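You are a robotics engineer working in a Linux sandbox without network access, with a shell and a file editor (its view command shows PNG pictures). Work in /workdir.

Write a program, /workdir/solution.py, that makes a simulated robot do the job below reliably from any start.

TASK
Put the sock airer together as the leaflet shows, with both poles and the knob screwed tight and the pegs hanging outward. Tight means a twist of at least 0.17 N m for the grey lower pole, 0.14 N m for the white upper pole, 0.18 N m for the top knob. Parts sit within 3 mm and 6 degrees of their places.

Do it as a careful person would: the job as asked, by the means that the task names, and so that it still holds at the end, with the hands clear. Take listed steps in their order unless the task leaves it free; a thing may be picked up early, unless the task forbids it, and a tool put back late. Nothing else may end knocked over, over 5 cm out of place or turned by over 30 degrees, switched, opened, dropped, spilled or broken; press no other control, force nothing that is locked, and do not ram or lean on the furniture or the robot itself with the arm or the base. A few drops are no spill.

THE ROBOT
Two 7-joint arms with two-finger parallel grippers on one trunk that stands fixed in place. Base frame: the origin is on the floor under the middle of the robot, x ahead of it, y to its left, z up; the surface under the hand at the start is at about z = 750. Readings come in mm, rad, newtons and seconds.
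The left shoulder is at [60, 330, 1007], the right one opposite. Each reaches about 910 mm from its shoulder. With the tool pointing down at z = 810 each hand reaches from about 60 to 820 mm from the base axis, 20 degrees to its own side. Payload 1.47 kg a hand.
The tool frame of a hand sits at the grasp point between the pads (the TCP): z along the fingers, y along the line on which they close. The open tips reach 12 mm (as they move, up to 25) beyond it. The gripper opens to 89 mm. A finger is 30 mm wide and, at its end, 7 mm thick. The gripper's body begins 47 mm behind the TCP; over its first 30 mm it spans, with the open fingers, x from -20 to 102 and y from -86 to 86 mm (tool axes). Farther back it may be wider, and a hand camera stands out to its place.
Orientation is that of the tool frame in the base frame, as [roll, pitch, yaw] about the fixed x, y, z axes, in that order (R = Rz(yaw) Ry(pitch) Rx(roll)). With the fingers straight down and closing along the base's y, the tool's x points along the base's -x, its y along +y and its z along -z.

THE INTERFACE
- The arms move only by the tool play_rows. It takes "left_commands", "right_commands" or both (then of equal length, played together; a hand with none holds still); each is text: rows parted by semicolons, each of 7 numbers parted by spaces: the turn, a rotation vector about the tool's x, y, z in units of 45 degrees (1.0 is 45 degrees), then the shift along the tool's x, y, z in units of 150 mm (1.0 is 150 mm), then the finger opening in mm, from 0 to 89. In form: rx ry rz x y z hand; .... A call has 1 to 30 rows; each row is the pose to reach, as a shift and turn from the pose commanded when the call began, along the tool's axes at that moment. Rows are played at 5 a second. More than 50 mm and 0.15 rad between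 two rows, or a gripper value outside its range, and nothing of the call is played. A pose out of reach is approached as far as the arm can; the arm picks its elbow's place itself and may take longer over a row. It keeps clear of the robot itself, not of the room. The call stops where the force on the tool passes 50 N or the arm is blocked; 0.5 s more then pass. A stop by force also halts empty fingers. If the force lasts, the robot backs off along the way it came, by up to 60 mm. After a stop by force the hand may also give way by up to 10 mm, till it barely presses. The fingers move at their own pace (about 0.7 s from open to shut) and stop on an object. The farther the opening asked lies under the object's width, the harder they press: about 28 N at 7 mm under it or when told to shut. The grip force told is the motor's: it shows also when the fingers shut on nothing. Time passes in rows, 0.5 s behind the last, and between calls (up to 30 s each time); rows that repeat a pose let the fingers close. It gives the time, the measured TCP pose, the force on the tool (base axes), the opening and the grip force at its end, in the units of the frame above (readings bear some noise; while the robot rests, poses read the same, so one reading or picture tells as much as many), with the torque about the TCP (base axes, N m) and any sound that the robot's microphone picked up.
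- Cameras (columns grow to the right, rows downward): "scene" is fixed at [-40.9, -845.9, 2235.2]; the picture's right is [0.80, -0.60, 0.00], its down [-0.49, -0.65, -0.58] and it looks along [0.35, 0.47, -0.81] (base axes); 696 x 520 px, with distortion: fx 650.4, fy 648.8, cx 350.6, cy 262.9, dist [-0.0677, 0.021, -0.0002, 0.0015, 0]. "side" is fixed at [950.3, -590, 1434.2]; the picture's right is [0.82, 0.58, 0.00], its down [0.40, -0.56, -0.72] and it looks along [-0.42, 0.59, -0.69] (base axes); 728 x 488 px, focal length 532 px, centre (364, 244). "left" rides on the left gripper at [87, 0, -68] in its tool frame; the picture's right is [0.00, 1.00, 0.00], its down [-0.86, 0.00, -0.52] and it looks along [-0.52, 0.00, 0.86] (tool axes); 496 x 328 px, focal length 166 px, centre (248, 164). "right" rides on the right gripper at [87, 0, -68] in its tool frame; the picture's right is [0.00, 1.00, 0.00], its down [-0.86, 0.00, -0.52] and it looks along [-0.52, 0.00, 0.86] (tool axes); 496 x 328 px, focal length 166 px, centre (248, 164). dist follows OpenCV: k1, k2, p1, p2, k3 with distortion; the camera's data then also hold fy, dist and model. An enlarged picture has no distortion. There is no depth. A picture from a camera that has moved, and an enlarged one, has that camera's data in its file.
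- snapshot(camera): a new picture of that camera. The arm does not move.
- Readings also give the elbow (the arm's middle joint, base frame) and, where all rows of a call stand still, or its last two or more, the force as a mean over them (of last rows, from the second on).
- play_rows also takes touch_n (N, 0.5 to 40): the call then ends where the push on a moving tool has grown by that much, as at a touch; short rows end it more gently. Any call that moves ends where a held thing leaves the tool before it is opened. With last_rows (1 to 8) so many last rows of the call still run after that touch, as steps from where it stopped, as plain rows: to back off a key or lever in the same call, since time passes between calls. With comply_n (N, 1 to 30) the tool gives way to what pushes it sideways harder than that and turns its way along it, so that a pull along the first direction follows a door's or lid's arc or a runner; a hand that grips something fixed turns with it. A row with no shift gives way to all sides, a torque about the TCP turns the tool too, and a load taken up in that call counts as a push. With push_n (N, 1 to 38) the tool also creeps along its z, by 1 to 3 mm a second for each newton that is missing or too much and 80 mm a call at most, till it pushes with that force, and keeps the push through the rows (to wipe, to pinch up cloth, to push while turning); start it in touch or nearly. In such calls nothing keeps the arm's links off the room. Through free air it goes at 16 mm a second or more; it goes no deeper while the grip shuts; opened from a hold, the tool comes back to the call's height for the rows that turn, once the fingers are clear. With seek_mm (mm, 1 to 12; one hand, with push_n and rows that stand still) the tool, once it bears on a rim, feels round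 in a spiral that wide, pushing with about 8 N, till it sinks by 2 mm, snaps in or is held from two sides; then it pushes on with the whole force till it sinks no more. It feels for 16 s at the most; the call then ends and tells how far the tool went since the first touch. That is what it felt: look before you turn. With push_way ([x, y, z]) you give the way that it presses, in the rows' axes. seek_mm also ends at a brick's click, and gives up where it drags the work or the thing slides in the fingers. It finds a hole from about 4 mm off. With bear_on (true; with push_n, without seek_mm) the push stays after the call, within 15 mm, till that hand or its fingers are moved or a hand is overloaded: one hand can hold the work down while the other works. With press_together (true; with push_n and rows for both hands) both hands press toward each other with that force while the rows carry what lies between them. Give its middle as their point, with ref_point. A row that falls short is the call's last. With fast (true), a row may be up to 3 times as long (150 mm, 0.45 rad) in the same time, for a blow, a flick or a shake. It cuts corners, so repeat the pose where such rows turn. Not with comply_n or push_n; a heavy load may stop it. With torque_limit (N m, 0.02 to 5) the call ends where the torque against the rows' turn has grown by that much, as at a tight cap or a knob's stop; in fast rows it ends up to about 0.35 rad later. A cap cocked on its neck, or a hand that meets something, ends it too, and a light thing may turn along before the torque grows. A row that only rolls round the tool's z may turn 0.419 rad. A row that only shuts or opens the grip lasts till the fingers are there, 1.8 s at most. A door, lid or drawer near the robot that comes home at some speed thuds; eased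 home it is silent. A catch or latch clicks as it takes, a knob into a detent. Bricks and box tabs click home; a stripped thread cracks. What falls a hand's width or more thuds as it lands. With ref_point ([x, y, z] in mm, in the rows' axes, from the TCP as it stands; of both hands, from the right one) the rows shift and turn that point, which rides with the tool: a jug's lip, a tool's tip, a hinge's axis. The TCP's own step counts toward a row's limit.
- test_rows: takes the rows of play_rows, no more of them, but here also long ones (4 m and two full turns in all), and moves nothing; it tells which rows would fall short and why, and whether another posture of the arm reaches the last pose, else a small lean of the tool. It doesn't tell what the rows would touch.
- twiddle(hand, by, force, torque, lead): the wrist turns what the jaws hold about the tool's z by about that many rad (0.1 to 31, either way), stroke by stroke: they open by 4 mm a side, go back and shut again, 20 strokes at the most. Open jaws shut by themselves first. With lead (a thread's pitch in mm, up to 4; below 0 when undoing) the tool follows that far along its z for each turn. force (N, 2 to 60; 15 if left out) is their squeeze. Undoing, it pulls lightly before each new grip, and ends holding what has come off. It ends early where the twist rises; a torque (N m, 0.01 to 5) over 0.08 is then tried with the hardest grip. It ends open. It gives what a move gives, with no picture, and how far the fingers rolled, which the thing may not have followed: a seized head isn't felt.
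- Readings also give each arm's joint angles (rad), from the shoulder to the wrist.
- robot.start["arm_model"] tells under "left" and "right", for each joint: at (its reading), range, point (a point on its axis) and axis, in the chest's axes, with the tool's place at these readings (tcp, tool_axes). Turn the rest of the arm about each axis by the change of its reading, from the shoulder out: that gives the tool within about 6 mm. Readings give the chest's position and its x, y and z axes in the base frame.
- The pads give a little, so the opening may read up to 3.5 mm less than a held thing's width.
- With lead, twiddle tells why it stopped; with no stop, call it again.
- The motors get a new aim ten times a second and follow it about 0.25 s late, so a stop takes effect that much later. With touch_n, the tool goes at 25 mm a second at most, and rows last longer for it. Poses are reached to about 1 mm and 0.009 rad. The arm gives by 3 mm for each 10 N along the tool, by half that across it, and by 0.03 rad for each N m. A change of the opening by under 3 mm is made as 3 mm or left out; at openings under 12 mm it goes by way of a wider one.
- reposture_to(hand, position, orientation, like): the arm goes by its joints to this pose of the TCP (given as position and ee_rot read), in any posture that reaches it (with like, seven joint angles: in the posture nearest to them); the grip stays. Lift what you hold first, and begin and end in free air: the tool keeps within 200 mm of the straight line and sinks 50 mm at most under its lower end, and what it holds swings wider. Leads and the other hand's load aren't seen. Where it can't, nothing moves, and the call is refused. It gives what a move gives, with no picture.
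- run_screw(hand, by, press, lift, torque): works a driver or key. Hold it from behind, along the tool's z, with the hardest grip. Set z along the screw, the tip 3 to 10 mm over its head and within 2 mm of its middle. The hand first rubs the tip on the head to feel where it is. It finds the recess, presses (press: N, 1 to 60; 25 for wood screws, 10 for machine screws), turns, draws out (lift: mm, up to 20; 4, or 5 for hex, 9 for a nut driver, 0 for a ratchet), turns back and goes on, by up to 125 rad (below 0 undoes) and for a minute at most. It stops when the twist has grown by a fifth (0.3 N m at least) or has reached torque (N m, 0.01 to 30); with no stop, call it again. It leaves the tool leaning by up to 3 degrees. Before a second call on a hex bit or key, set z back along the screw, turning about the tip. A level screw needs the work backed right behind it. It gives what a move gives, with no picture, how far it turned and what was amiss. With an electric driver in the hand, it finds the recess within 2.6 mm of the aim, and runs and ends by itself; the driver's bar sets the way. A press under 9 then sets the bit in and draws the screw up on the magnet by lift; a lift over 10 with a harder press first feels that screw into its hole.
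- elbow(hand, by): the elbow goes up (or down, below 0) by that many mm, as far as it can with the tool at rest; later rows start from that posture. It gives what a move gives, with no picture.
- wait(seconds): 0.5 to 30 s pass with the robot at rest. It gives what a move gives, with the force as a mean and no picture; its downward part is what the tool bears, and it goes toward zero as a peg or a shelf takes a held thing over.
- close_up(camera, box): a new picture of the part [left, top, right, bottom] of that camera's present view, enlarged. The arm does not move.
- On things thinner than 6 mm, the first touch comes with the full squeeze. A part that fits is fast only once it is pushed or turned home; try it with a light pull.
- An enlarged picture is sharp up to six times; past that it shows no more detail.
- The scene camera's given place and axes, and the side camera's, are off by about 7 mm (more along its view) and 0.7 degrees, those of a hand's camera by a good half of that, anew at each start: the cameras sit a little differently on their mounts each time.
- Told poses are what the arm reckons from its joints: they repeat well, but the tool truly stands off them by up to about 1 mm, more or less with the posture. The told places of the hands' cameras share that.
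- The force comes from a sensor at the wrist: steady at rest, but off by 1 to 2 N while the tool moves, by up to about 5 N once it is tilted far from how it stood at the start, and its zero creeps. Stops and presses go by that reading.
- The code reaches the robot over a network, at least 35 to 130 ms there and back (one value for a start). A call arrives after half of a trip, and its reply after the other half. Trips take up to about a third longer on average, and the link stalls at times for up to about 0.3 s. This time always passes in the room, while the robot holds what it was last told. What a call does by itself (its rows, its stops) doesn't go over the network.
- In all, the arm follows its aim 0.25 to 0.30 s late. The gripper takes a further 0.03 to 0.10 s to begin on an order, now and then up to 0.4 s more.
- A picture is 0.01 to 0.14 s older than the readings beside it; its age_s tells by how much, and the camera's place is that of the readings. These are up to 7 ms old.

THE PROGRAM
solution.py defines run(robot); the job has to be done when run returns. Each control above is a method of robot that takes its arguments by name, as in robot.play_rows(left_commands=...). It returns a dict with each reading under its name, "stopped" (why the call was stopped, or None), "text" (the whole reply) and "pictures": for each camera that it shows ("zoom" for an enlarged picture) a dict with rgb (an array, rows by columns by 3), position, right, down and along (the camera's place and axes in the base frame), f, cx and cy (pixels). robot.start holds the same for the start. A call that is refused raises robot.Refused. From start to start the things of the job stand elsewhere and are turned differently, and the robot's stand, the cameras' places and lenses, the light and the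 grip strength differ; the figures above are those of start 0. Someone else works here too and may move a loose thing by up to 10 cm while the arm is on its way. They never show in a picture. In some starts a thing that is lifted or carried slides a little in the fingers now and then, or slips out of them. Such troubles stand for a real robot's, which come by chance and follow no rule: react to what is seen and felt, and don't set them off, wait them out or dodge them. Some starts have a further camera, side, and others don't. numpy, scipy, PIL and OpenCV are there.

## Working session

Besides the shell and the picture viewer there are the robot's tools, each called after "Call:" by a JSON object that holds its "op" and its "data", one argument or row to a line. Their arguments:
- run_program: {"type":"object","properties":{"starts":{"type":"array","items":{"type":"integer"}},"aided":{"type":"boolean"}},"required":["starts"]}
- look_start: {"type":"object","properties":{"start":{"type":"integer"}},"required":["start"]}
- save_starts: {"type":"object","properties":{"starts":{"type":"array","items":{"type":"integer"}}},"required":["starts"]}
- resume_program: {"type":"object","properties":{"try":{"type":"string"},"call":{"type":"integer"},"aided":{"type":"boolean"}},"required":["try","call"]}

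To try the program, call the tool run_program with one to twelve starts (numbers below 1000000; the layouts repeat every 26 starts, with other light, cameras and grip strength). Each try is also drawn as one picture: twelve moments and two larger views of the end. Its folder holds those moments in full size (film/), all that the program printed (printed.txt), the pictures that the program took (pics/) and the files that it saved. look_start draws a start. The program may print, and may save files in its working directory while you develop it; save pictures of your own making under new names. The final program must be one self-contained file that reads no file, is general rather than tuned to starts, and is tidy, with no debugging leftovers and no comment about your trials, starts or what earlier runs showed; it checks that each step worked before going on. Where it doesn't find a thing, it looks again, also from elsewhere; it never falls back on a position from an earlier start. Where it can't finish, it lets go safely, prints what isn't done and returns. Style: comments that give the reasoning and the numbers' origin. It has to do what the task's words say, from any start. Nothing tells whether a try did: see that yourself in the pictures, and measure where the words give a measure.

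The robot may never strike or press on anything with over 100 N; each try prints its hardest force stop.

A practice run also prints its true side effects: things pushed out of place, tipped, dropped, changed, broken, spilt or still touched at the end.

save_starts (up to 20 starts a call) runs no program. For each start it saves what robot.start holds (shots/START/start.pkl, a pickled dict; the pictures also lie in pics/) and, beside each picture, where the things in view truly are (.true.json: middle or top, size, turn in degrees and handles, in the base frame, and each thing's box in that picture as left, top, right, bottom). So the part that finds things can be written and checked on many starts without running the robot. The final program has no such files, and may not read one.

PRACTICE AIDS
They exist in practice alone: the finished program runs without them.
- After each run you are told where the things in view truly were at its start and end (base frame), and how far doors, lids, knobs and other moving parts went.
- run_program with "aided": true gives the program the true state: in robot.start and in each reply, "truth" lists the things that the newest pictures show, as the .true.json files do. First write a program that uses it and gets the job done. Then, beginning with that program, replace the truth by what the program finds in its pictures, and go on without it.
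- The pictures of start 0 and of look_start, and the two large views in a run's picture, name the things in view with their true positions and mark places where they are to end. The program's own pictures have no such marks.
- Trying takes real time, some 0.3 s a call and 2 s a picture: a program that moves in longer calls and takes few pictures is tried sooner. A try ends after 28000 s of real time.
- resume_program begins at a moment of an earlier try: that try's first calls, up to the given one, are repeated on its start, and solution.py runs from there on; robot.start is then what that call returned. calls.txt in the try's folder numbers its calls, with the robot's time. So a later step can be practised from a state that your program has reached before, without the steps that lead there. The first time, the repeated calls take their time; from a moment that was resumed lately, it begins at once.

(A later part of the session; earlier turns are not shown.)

Call:
{"op": "run_program", "data": {
  "starts": [0,1,2,4],
  "aided": true
}}

```text
start 0: the program ran to its end; ended at 378 s after 270 calls; force stops 0; side effects: none; picture: runs/010_start0/film.png
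truly, at the start (base frame, mm): airer foot middle [586.0, 25.0, 767.0], turned -131.0 degrees; drip dish middle [663.0, 355.0, 767.0], turned 90.0 degrees; slotted hub middle [525.0, 329.0, 772.0], turned 76.0 degrees; lock disc middle [408.0, 238.0, 765.0], turned 127.0 degrees; airer arm middle [450.0, -171.0, 781.0], turned -90.0 degrees; hanging peg middle [452.0, -368.0, 758.0], turned 163.0 degrees; airer arm middle [500.0, -171.0, 781.0], turned -90.0 degrees; hanging peg middle [480.0, -351.0, 764.0], turned 28.0 degrees; airer arm middle [550.0, -171.0, 781.0], turned -90.0 degrees; hanging peg middle [530.0, -270.0, 764.0], turned 93.0 degrees; airer arm middle [600.0, -171.0, 781.0], turned -90.0 degrees; hanging peg middle [598.0, -265.0, 764.0], turned 132.0 degrees; airer arm middle [650.0, -171.0, 781.0], turned -90.0 degrees; hanging peg middle [765.0, -290.0, 758.0], turned -93.0 degrees; airer arm middle [700.0, -171.0, 781.0], turned -90.0 degrees; hanging peg middle [749.0, -177.0, 763.0], turned -35.0 degrees
truly, at the end (base frame, mm): airer foot middle [677.0, 28.0, 767.0], turned -133.0 degrees; drip dish middle [486.0, 508.0, 759.0], turned 134.0 degrees; slotted hub middle [525.0, 329.0, 772.0], turned 76.0 degrees; lock disc middle [408.0, 238.0, 765.0], turned 127.0 degrees; airer arm middle [450.0, -171.0, 781.0], turned -90.0 degrees; hanging peg middle [452.0, -368.0, 758.0], turned 163.0 degrees; airer arm middle [500.0, -171.0, 781.0], turned -90.0 degrees; hanging peg middle [480.0, -351.0, 764.0], turned 28.0 degrees; airer arm middle [550.0, -171.0, 781.0], turned -90.0 degrees; hanging peg middle [530.0, -270.0, 764.0], turned 93.0 degrees; airer arm middle [600.0, -171.0, 781.0], turned -90.0 degrees; hanging peg middle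 [598.0, -265.0, 764.0], turned 132.0 degrees; airer arm middle [650.0, -171.0, 781.0], turned -90.0 degrees; hanging peg middle [765.0, -290.0, 758.0], turned -93.0 degrees; airer arm middle [700.0, -171.0, 781.0], turned -90.0 degrees; hanging peg middle [749.0, -177.0, 763.0], turned -35.0 degrees
Not done: no clear way for the left hand

start 1: the program ran to its end; ended at 912 s after 486 calls; force stops 0; side effects: none; picture: runs/010_start1/film.png
truly, at the start (base frame, mm): airer foot middle [677.0, 2.0, 767.0], turned -16.0 degrees; drip dish middle [693.0, 289.0, 767.0], turned 161.0 degrees; slotted hub middle [470.0, 336.0, 772.0], turned -7.0 degrees; lock disc middle [479.0, 185.0, 766.0], turned 14.0 degrees; airer arm middle [455.0, -177.0, 781.0], turned -95.0 degrees; hanging peg middle [481.0, -379.0, 761.0], turned 146.0 degrees; airer arm middle [505.0, -181.0, 781.0], turned -95.0 degrees; hanging peg middle [552.0, -399.0, 756.0], turned 106.0 degrees; airer arm middle [555.0, -185.0, 781.0], turned -95.0 degrees; hanging peg middle [407.0, -250.0, 762.0], turned -98.0 degrees; airer arm middle [605.0, -189.0, 781.0], turned -95.0 degrees; hanging peg middle [608.0, -385.0, 761.0], turned 59.0 degrees; airer arm middle [655.0, -194.0, 781.0], turned -95.0 degrees; hanging peg middle [740.0, -262.0, 762.0], turned -46.0 degrees; airer arm middle [701.0, -197.0, 781.0], turned -102.0 degrees; hanging peg middle [774.0, -181.0, 758.0], turned 179.0 degrees
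truly, at the end (base frame, mm): airer foot middle [477.0, 4.0, 767.0], turned -19.0 degrees; drip dish middle [477.0, 3.0, 775.0], turned 85.0 degrees; slotted hub middle [477.0, 3.0, 919.0], turned -40.0 degrees; lock disc middle [479.0, 185.0, 766.0], turned 14.0 degrees; airer arm middle [489.0, 75.0, 926.0], turned 80.0 degrees; hanging peg middle [481.0, -379.0, 761.0], turned 146.0 degrees; airer arm middle [533.0, -44.0, 926.0], turned -40.0 degrees; hanging peg middle [552.0, -399.0, 756.0], turned 106.0 degrees; airer arm middle [555.0, -185.0, 781.0], turned -95.0 degrees; hanging peg middle [407.0, -250.0, 762.0], turned -98.0 degrees; airer arm middle [605.0, -189.0, 781.0], turned -95.0 degrees; hanging peg middle [608.0, -385.0, 761.0], turned 59.0 degrees; airer arm middle [655.0, -194.0, 781.0], turned -95.0 degrees; hanging peg middle [740.0, -262.0, 762.0], turned -46.0 degrees; airer arm middle [701.0, -197.0, 781.0], turned -102.0 degrees; hanging peg middle [774.0, -181.0, 758.0], turned 179.0 degrees
Not done: the arm does not sit in its place

start 2: the program ran to its end; ended at 848 s after 443 calls; force stops 0; side effects: none; picture: runs/010_start2/film.png
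truly, at the start (base frame, mm): airer foot middle [676.0, -104.0, 767.0], turned 168.0 degrees; drip dish middle [751.0, 222.0, 767.0], turned 172.0 degrees; slotted hub middle [545.0, 260.0, 772.0], turned 5.0 degrees; lock disc middle [472.0, 137.0, 766.0], turned 42.0 degrees; airer arm middle [491.0, -324.0, 781.0], turned -89.0 degrees; hanging peg middle [524.0, -448.0, 792.0], turned -100.0 degrees; airer arm middle [541.0, -323.0, 781.0], turned -89.0 degrees; hanging peg middle [589.0, -507.0, 763.0], turned -64.0 degrees; airer arm middle [591.0, -322.0, 781.0], turned -89.0 degrees; hanging peg middle [484.0, -542.0, 756.0], turned 72.0 degrees; airer arm middle [641.0, -321.0, 781.0], turned -89.0 degrees; hanging peg middle [461.0, -418.0, 764.0], turned 95.0 degrees; airer arm middle [691.0, -319.0, 781.0], turned -89.0 degrees; hanging peg middle [839.0, -362.0, 758.0], turned -59.0 degrees; airer arm middle [741.0, -318.0, 781.0], turned -89.0 degrees; hanging peg middle [829.0, -284.0, 758.0], turned 136.0 degrees
truly, at the end (base frame, mm): airer foot middle [511.0, -63.0, 767.0], turned 169.0 degrees; drip dish middle [511.0, -63.0, 775.0], turned 90.0 degrees; slotted hub middle [786.0, -441.0, 792.0], turned -81.0 degrees; lock disc middle [472.0, 137.0, 766.0], turned 42.0 degrees; airer arm middle [586.0, -185.0, 763.0], turned 90.0 degrees; hanging peg middle [524.0, -448.0, 792.0], turned -99.0 degrees; airer arm middle [728.0, -511.0, 761.0], turned -113.0 degrees; hanging peg middle [589.0, -507.0, 763.0], turned -64.0 degrees; airer arm middle [591.0, -322.0, 781.0], turned -89.0 degrees; hanging peg middle [484.0, -542.0, 756.0], turned 72.0 degrees; airer arm middle [641.0, -321.0, 781.0], turned -89.0 degrees; hanging peg middle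 [461.0, -418.0, 764.0], turned 95.0 degrees; airer arm middle [691.0, -319.0, 781.0], turned -89.0 degrees; hanging peg middle [839.0, -362.0, 758.0], turned -59.0 degrees; airer arm middle [741.0, -318.0, 781.0], turned -89.0 degrees; hanging peg middle [829.0, -284.0, 758.0], turned 136.0 degrees
Not done: the airer is not where it was

start 4: the program ran to its end; ended at 864 s after 463 calls; force stops 0; side effects: none; picture: runs/010_start4/film.png
truly, at the start (base frame, mm): airer foot middle [615.0, -81.0, 767.0], turned 30.0 degrees; drip dish middle [654.0, 276.0, 767.0], turned 89.0 degrees; slotted hub middle [470.0, 298.0, 772.0], turned 28.0 degrees; lock disc middle [537.0, 192.0, 766.0], turned 87.0 degrees; airer arm middle [450.0, -271.0, 781.0], turned -90.0 degrees; hanging peg middle [618.0, -373.0, 764.0], turned 114.0 degrees; airer arm middle [500.0, -271.0, 781.0], turned -90.0 degrees; hanging peg middle [451.0, -483.0, 758.0], turned 3.0 degrees; airer arm middle [550.0, -271.0, 781.0], turned -90.0 degrees; hanging peg middle [700.0, -454.0, 764.0], turned -160.0 degrees; airer arm middle [600.0, -271.0, 781.0], turned -90.0 degrees; hanging peg middle [523.0, -355.0, 764.0], turned -85.0 degrees; airer arm middle [650.0, -271.0, 781.0], turned -90.0 degrees; hanging peg middle [776.0, -321.0, 756.0], turned 34.0 degrees; airer arm middle [700.0, -271.0, 781.0], turned -90.0 degrees; hanging peg middle [728.0, -403.0, 763.0], turned 23.0 degrees
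truly, at the end (base frame, mm): airer foot middle [472.0, -49.0, 767.0], turned 33.0 degrees; drip dish middle [472.0, -50.0, 775.0], turned -9.0 degrees; slotted hub middle [472.0, -49.0, 919.0], turned 7.0 degrees; lock disc middle [537.0, 192.0, 766.0], turned 87.0 degrees; airer arm middle [544.0, -41.0, 926.0], turned 7.0 degrees; hanging peg middle [618.0, -373.0, 764.0], turned 114.0 degrees; airer arm middle [500.0, -271.0, 781.0], turned -90.0 degrees; hanging peg middle [451.0, -483.0, 758.0], turned 3.0 degrees; airer arm middle [550.0, -271.0, 781.0], turned -90.0 degrees; airer arm middle [600.0, -271.0, 781.0], turned -90.0 degrees; hanging peg middle [523.0, -355.0, 764.0], turned -85.0 degrees; airer arm middle [650.0, -271.0, 781.0], turned -90.0 degrees; hanging peg middle [776.0, -321.0, 756.0], turned 34.0 degrees; airer arm middle [700.0, -271.0, 781.0], turned -90.0 degrees; hanging peg middle [728.0, -403.0, 763.0], turned 23.0 degrees; grey lower pole middle [472.0, -49.0, 811.0], turned 164.0 degrees
Not done: the arm does not sit in its place
```

```bash
cd /workdir; W=200 ./ev 010_start4 'SAVED survey' 'SAVED arm6' | grep -E 'PICK|lined|proud|INSP|TROUBLE|PASS|LOST'; W=200 ./ev 010_start4 'SAVED arm6' | head -24; echo; ./ev 010_start0 'SAVED survey' | head -22
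```

```text
[92 128 26 p38] PICK left <dish [654.2 276. 758.7] tilt0.7 yaw-0.0 q0.80> w 3 cost 0 True T([664.73 214.33 790.13] [-165.6 -14.6 0.9]) 27 | true [-0.1 -0. -0.7] 89.00 0
[115 159 27 p43] lined up 3 0.92 T([0.11 0.02 -0.15] [-0.8 -0.1 -0.]) base 0.80 T([-0. -0. 0.03] [0. -0. -0.]) 750.11
[121 168 27 p43] proud [0.12 -0.5 0.55]
[126 172 27 p45] INSPECT <dish [472.3 -49.8 766.] tilt0.2 yaw-99.8 q0.92> T([0.49 -0.05 0.2] [-0.2 -0.2 -0.]) z 16.0 | true [-0.3 0.8 -0.] -9.00 0
[126 172 27 p45] PICK left <grey pole [841.4 208.6 750.2] tilt1.0 yaw0.0 q0.91> w 24 cost 0 True T([834.79 208.7 813.9] [175.3 0. 40.5]) 48
[156 218 30 p50] lined up 3 0.84 T([-0.09 0.87 -1.82] [0. -1.5 -0.]) base 0.88 T([-0.08 0.19 0.11] [0. -0. 0.]) 749.81
[160 225 30 p50] proud [-0.1 0.62 5.05]
[165 229 31 p52] INSPECT <grey pole [472.6 -49.3 769.7] tilt1.5 yaw-70.6 q0.86> T([0.09 0.38 -0.11] [-0. -1.5 0.]) z 19.7
[177 341 31 p54] INSPECT <grey pole [472.2 -48.9 769.5] tilt0.1 yaw-72.0 q0.90> T([-0.18 0.24 -0.28] [0. 0.1 0.]) z 19.5
[177 341 31 p54] PICK left <white pole [608.9 151.5 758.1] tilt0.4 yaw0.0 q0.83> w 22 cost 0 True T([609.16 151.99 836.13] [176.9 -31.2 -0.2]) 46
[199 370 32 p59] lined up 3 0.88 T([0.55 0.69 1.79] [1.3 1.6 0.]) base 0.92 T([0.09 0.42 -0.06] [0.1 0.1 -71.8]) 750.34
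[204 377 32 p59] proud [-0.17 0.26 5.19]
[209 381 32 p61] INSPECT <white pole [472.3 -49.1 845.] tilt0.2 yaw-18.3 q0.88> T([-0.08 -0.24 5.35] [-0.2 -0.1 0.]) z 95.0
[219 485 33 p63] INSPECT <white pole [471.4 -50.3 841.2] tilt0.7 yaw-10.3 q0.87> T([-0.56 -0.95 1.63] [-0.6 0.4 -0.]) z 91.3
[219 485 33 p63] PICK left <hub [470. 298.2 758.3] tilt0.4 yaw27.8 q0.93> w 80 cost 0 True T([470.12 298.3 783.79] [178.7 -19.2 -0.5]) 89 | true [-0.1 -0.3 -0.3] 28.00 0
[223 490 34 p64] LOST <hub [469.4 298.3 758.3] tilt0.4 yaw27.3 q0.36>
[223 490 34 p64] TROUBLE the hub is not where it was
[229 495 35 p67] PICK left <hub [544.1 290.8 758.3] tilt0.4 yaw27.1 q0.95> w 80 cost 0 True T([544.05 290.99 783.82] [178.5 -20.1 0.2]) 89 | true [-0.1 0.1 -0.3] 27.00 0
[249 522 37 p72] lined up 3 0.96 T([0.58 -0.16 -0.02] [-0.1 -0.2 -0.]) base 0.71 T([-0.69 -0.5 1.4] [-0.5 0.4 -14.2]) 749.53
[255 536 37 p72] proud [0.2 -0.24 0.24]
[260 540 38 p74] INSPECT <hub [473.1 -49.8 905.3] tilt0.2 yaw4.1 q0.96> T([0.57 0.17 0.17] [0.2 -0.4 0.]) z 155.3 | true [-0.1 0.8 -0.3] 4.00 0
[260 540 38 p74] === SAVED arm6
[260 540 38 p74] PICK right <arm [449.3 -220.3 778.5] tilt0.1 yaw-89.9 q0.96> w 8 cost 0 True T([449.34 -262.34 800.34] [-127.1 -127.3 0.]) 32 | true [0.7 -0.2 -0.9] -90.00 0
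[265 546 38 p75] hover 0.96 [0.72 0.62 0.02] -0.16
[271 554 38 p76] held 0.91 T([0.58 -0.38 -5.83] [1. -5.6 0.8])
[271 554 38 p76] FIT right arm [-22. 0. 171.7] T([406.55 -55.15 945.28] [-178.4 -5.5 -8.7])
[284 575 40 p79] airer 0.81 T([472.74 -49.09 749.56] [-0. 0. 4.1]) 13 [0.45, 0.84, 0.38, 0.73, 0.9]
[284 575 41 p79] lined up 3 0.96 T([-0.19 0.41 5.54] [-0. 5.5 -0.5]) base 0.97 T([0.4 -0.09 1.46] [-0. 0. 0.]) 749.88
[290 586 41 p79] proud [0.36 0.36 2.09]
[291 602 41 p79] proud after seek [-2.64 -4.54 -4.21]
[296 605 41 p81] airer 0.80 T([472.56 -49.05 749.82] [-0. 0. 7.6]) 13 [0.77, 0.72, 0.12, 0.73, 0.87]
[296 605 41 p81] INSPECT <arm [450.1 -52.4 926.4] tilt3.9 yaw-172.3 q0.96> T([1.16 0.24 3.38] [0.1 3.9 0.1]) z 176.5 | true [1.1 0.1 -0.4] -172.00 4
[296 605 41 p81] TROUBLE the arm does not sit in its place
[296 605 41 p81] PICK right <arm [450.1 -52.4 926.4] tilt3.9 yaw-172.3 q0.96> w 8 cost 0 True T([407.06 -58.1 945.37] [-179.4 -12. -6.]) 32 | true [1.1 0.1 -0.4] -172.00 4
[299 608 41 p82] hover 0.95 [0.11 -0.04 0.] -0.03
[305 616 42 p83] held 0.89 T([-1.66 -0.25 0.74] [0.1 -0.2 0.3])
[305 616 42 p83] FIT right arm [11. 19.05 171.7] T([497.52 11.94 942.86] [99.9 -149.5 0.2])
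[318 633 42 p86] airer 0.86 T([472.53 -49.29 749.67] [-0. 0. 8.2]) 1 [0.55, 0.8, 0.55, 0.76, 0.97]
[318 633 43 p86] lined up 3 0.94 T([0.78 0.15 -0.82] [-0.1 -0.4 0.2]) base 0.97 T([0.33 -0.17 1.46] [0. -0. 0.]) 749.91
[324 643 43 p86] proud [-0.64 0.27 1.55]
[325 660 43 p86] proud after seek [-1.24 2.07 -3.45]
[330 664 43 p88] airer 0.80 T([472.08 -49.45 749.81] [0. 0. 8.8]) 1 [0.72, 0.82, 0.63, 0.5, 0.95]
[330 664 43 p88] INSPECT <arm [480.2 -28.8 926.2] tilt3.6 yaw68.9 q0.91> T([0.17 0.29 3.21] [0.4 3.6 0.1]) z 176.4 | true [0.6 0.6 -0.4] 69.00 4
[330 664 43 p88] TROUBLE the arm does not sit in its place
[330 664 43 p88] PICK right <arm [480.2 -28.8 926.2] tilt3.6 yaw68.9 q0.91> w 8 cost 0 True T([495.87 11.53 945.4] [147. 100.8 -4.9]) 32 | true [0.6 0.6 -0.4] 69.00 4

[98 118 26 p38] === SAVED survey
[98 118 26 p38] DRAW [-121.34 -0. -0.12]
[103 136 26 p39] airer 0.94 T([586.26 25.77 750.05] [-0. 0. -0.]) 0 [0.94]
[116 158 27 p42] airer 0.29 T([330.66 43.65 750.] [-0. 0. -0.]) 0 [0.29]
[126 170 27 p45] airer 0.18 T([363.19 136.09 750.] [-0. 0. -0.]) 0 [0.18]
[126 170 27 p45] TROUBLE the airer is not to be seen
[126 170 27 p45] DRAW [0. 0. 0.]
[126 170 27 p45] === SAVED dish1
[126 170 27 p45] PICK left <dish [663.1 354.8 758.4] tilt0.5 yaw-0.0 q0.79> w 3 cost 0 True T([673.9 292.83 789.16] [-165. -14.5 1.6]) 27 | true [-0.1 0.3 -0.4] 90.00 0
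[132 179 28 p46] hover 0.85 [-2.69 -0.41 -0.1] -2.36
[138 187 28 p47] held 0.87 T([-2.45 -2.5 -1.39] [-1.3 -0.1 -0.])
[138 187 28 p47] FIT left dish [0. 0. 15.8] T([399.83 24.15 796.88] [-121.2 116.4 -15.9])
[151 203 29 p50] airer 0.06 T([460.99 26.74 750.] [-0. 0. -0.]) 0 [0.06]
[159 212 29 p53] airer 0.18 T([447. 103.55 750.] [-0. 0. -0.]) 0 [0.18]
[166 219 30 p56] airer 0.20 T([364.23 135.49 750.] [-0. 0. -0.]) 0 [0.2]
[166 219 30 p56] TROUBLE the airer is not to be seen
[168 220 30 p57] held 0.92 T([-0.01 -0.16 -0.53] [-0.7 0. -0.])
[168 220 30 p57] FIT left dish [0. 0. 15.8] T([399.59 24.18 796.6] [-120.8 116.1 -16.8])
[176 234 30 p60] airer 0.05 T([460.99 26.74 750.] [-0. 0. -0.]) 0 [0.05]
[183 247 31 p63] airer 0.15 T([414.96 -104.13 750.] [-0. 0. -0.]) 0 [0.15]
[190 259 31 p66] airer 0.17 T([427.55 -90.42 750.] [-0. 0. -0.]) 0 [0.17]
[190 259 31 p66] TROUBLE the airer is not to be seen
```

```bash
cd /workdir && for s in 1 4 2; do echo == $s; W=200 ./ev 010_start$s 'SAVED arm6' | grep -E 'lined|proud|INSP|TROUBLE|LOST' | sed -E 's/<arm \[[^]]*\]//' | cut -c1-150 | head -34; done; grep -h -i -E 'sound|click|thud|heard' runs/010*/log.txt | cut -c1-50,150-330 | head
```

```text
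== 1
[298 597 38 p79] lined up 3 0.93 T([0.47 -0.31 -0.9] [-0.1 -0.1 -0.3]) base 0.97 T([-0.08 -0.22 0.74] [0. 0.1 0.1]) 750.47
[304 608 38 p79] proud [0.22 0.61 0.75]
[309 612 39 p81] INSPECT  tilt3.7 yaw92.0 q0.86> T([-0.16 1.16 4.08] [-0.2 3.7 -0.2]) z 176.5 | true [-0.2 0.1 -0.8] 92.00 4
[309 612 39 p81] TROUBLE the arm does not sit in its place
[331 643 42 p86] lined up 3 0.89 T([0.5 -0.26 -0.96] [0. -1. 0.4]) base 0.95 T([0.05 -0.22 0.68] [-0. 0.1 0.1]) 750.34
[337 654 42 p86] proud [0.81 0.76 1.67]
[338 671 42 p86] proud after seek [0.01 0.16 0.37]
[343 675 43 p88] INSPECT  tilt3.7 yaw-28.6 q0.92> T([0.19 0.17 3.68] [1.2 3.5 0.]) z 176.0 | true [0.4 0.4 -0.5] -29.00 4
[343 675 43 p88] TROUBLE the arm does not sit in its place
[367 709 46 p93] TROUBLE the arm has shifted in the fingers
[381 726 48 p97] lined up 3 0.69 T([-0.24 -0.16 7.56] [4.5 5.7 0.3]) base 0.92 T([0.14 -0.27 0.77] [-0.3 0. 0.1]) 750.61
[391 741 51 p100] lined up 3 0.77 T([3.9 0.75 0.14] [0. 0.7 -0.9]) base 0.93 T([0.12 -0.21 0.83] [-0.2 0.1 0.1]) 750.33
[397 751 51 p100] proud [0.25 0.32 18.93]
[398 768 51 p100] proud after seek [-1.55 -1.68 18.23]
[399 770 51 p100] TROUBLE the arm does not go down
[411 786 54 p104] lined up 3 0.91 T([2.4 0.85 2.6] [-1. 1.8 -0.8]) base 0.95 T([0.24 -0.49 0.88] [0. -0. 0.1]) 750.21
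[420 800 55 p107] lined up 3 0.91 T([-0.21 -0.68 -0.] [-0.3 -0.1 0.7]) base 0.94 T([0.29 -0.68 0.93] [0.1 0.1 0.1]) 750.11
[426 810 55 p107] proud [0.49 0.08 2.46]
[427 828 55 p107] proud after seek [1.69 -1.52 -0.64]
[432 832 57 p109] INSPECT  tilt3.6 yaw20.4 q0.87> T([0.17 0.56 3.36] [0.5 3.6 0.1]) z 176.0 | true [-0.3 0.3 -0.4] 20.00 4
[432 832 57 p109] TROUBLE the arm does not sit in its place
[461 877 62 p114] lined up 3 0.77 T([0.64 0.38 -2.6] [-0. 4. -0.3]) base 0.96 T([0.04 -0.84 0.89] [-0.1 0. 0.2]) 750.37
[470 890 62 p117] lined up 3 0.89 T([0.04 -0.01 0.96] [1.2 0.8 0.2]) base 0.96 T([0.03 -0.87 0.88] [-0.1 0. 0.2]) 750.34
[476 900 62 p117] proud [0.55 -0.33 1.5]
[481 904 63 p119] INSPECT  tilt3.8 yaw-39.7 q0.97> T([1. -0.31 3.37] [0.8 3.8 0.2]) z 175.9 | true [-0.2 -0. -0.2] -40.00 4
[481 904 63 p119] TROUBLE the arm does not sit in its place
== 4
[284 575 41 p79] lined up 3 0.96 T([-0.19 0.41 5.54] [-0. 5.5 -0.5]) base 0.97 T([0.4 -0.09 1.46] [-0. 0. 0.]) 749.88
[290 586 41 p79] proud [0.36 0.36 2.09]
[291 602 41 p79] proud after seek [-2.64 -4.54 -4.21]
[296 605 41 p81] INSPECT  tilt3.9 yaw-172.3 q0.96> T([1.16 0.24 3.38] [0.1 3.9 0.1]) z 176.5 | true [1.1 0.1 -0.4] -172.00 4
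[296 605 41 p81] TROUBLE the arm does not sit in its place
[318 633 43 p86] lined up 3 0.94 T([0.78 0.15 -0.82] [-0.1 -0.4 0.2]) base 0.97 T([0.33 -0.17 1.46] [0. -0. 0.]) 749.91
[324 643 43 p86] proud [-0.64 0.27 1.55]
[325 660 43 p86] proud after seek [-1.24 2.07 -3.45]
[330 664 43 p88] INSPECT  tilt3.6 yaw68.9 q0.91> T([0.17 0.29 3.21] [0.4 3.6 0.1]) z 176.4 | true [0.6 0.6 -0.4] 69.00 4
[330 664 43 p88] TROUBLE the arm does not sit in its place
[352 693 44 p93] lined up 3 0.93 T([-2.47 0.12 -1.91] [-0.2 1.1 0.1]) base 0.96 T([0.04 -0.49 1.27] [0. -0. 0.]) 749.98
[358 703 44 p93] proud [0.29 0.37 1.41]
[363 706 44 p95] INSPECT  tilt3.8 yaw9.4 q0.94> T([0.07 -0.04 3.31] [-0.5 3.8 -0.1]) z 176.3 | true [0.5 0.5 -0.3] 9.00 4
[363 706 44 p95] TROUBLE the arm does not sit in its place
[383 730 46 p100] lined up 3 0.91 T([-2.83 -0.1 -1.34] [-0.9 1.3 -0.1]) base 0.96 T([0.07 -0.28 1.35] [-0. 0. 0.]) 749.72
[389 741 46 p100] proud [-0.09 -0.17 1.62]
[390 758 46 p100] proud after seek [0.81 -0.97 -3.78]
[395 762 46 p102] INSPECT  tilt2.2 yaw8.8 q0.91> T([-0.95 -0.17 2.26] [-0.8 2. 0.1]) z 175.3 | true [1.4 0.8 -0.9] 9.00 4
[395 762 46 p102] TROUBLE the arm does not sit in its place
[415 786 47 p107] lined up 3 0.92 T([-0.89 -0.09 -0.39] [-0.1 0.2 0.]) base 0.97 T([-0.2 -0.26 1.07] [-0.1 -0. 0.1]) 750.30
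[421 795 47 p107] proud [0.85 -0.45 0.83]
[426 799 48 p109] INSPECT  tilt3.7 yaw8.3 q0.94> T([0.43 -0.24 3.33] [-0.3 3.7 0.]) z 176.1 | true [-0.3 -0. -0.4] 8.00 4
[426 799 48 p109] TROUBLE the arm does not sit in its place
[446 823 50 p114] lined up 3 0.92 T([-1.46 -0.18 -3.9] [-0.3 -1.4 0.2]) base 0.95 T([-0.35 -0.3 0.92] [-0.1 0. 0.1]) 750.27
[452 834 50 p114] proud [0.38 0.34 1.71]
[453 851 50 p114] proud after seek [2.38 -0.46 -3.29]
[458 855 51 p116] INSPECT  tilt1.6 yaw6.7 q0.88> T([-0.56 -0.12 2.42] [-0.6 1.4 0.3]) z 175.0 | true [1. 0.2 -1.5] 7.00 4
[458 855 51 p116] TROUBLE the arm does not sit in its place
== 2
[283 617 43 p81] lined up 3 0.85 T([0.48 0.01 -0.73] [-0.4 1.1 -0.5]) base 0.96 T([-1.45 1.07 0.52] [-0.3 0.2 0.3]) 750.49
[289 628 43 p81] proud [0.22 0.37 0.5]
[294 631 44 p83] INSPECT  tilt4.6 yaw-133.0 q0.90> T([0.55 0.26 3.2] [-2.3 4.3 0.4]) z 175.6 | true [-0.3 -1.3 0.4] -133.00 4
[294 631 44 p83] TROUBLE the arm does not sit in its place
[327 675 48 p91] TROUBLE the airer is not where it was
[335 691 50 p92] LOST  tilt49.2 yaw-178.8 q0.76>
[335 691 50 p92] TROUBLE the arm cannot be fitted as it is held
[369 734 54 p100] TROUBLE the airer is not where it was
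[399 781 59 p107] TROUBLE the airer is not where it was
[409 792 61 p111] lined up 3 0.73 T([0.71 -0.01 -3.72] [-1. -2.1 0.6]) base 0.29 T([-1.5 1.01 0.46] [-0.3 0.4 0.4]) 749.92
[432 822 64 p117] TROUBLE the airer is not where it was
[438 838 66 p117] LOST  tilt1.2 yaw90.4 q0.73>
```

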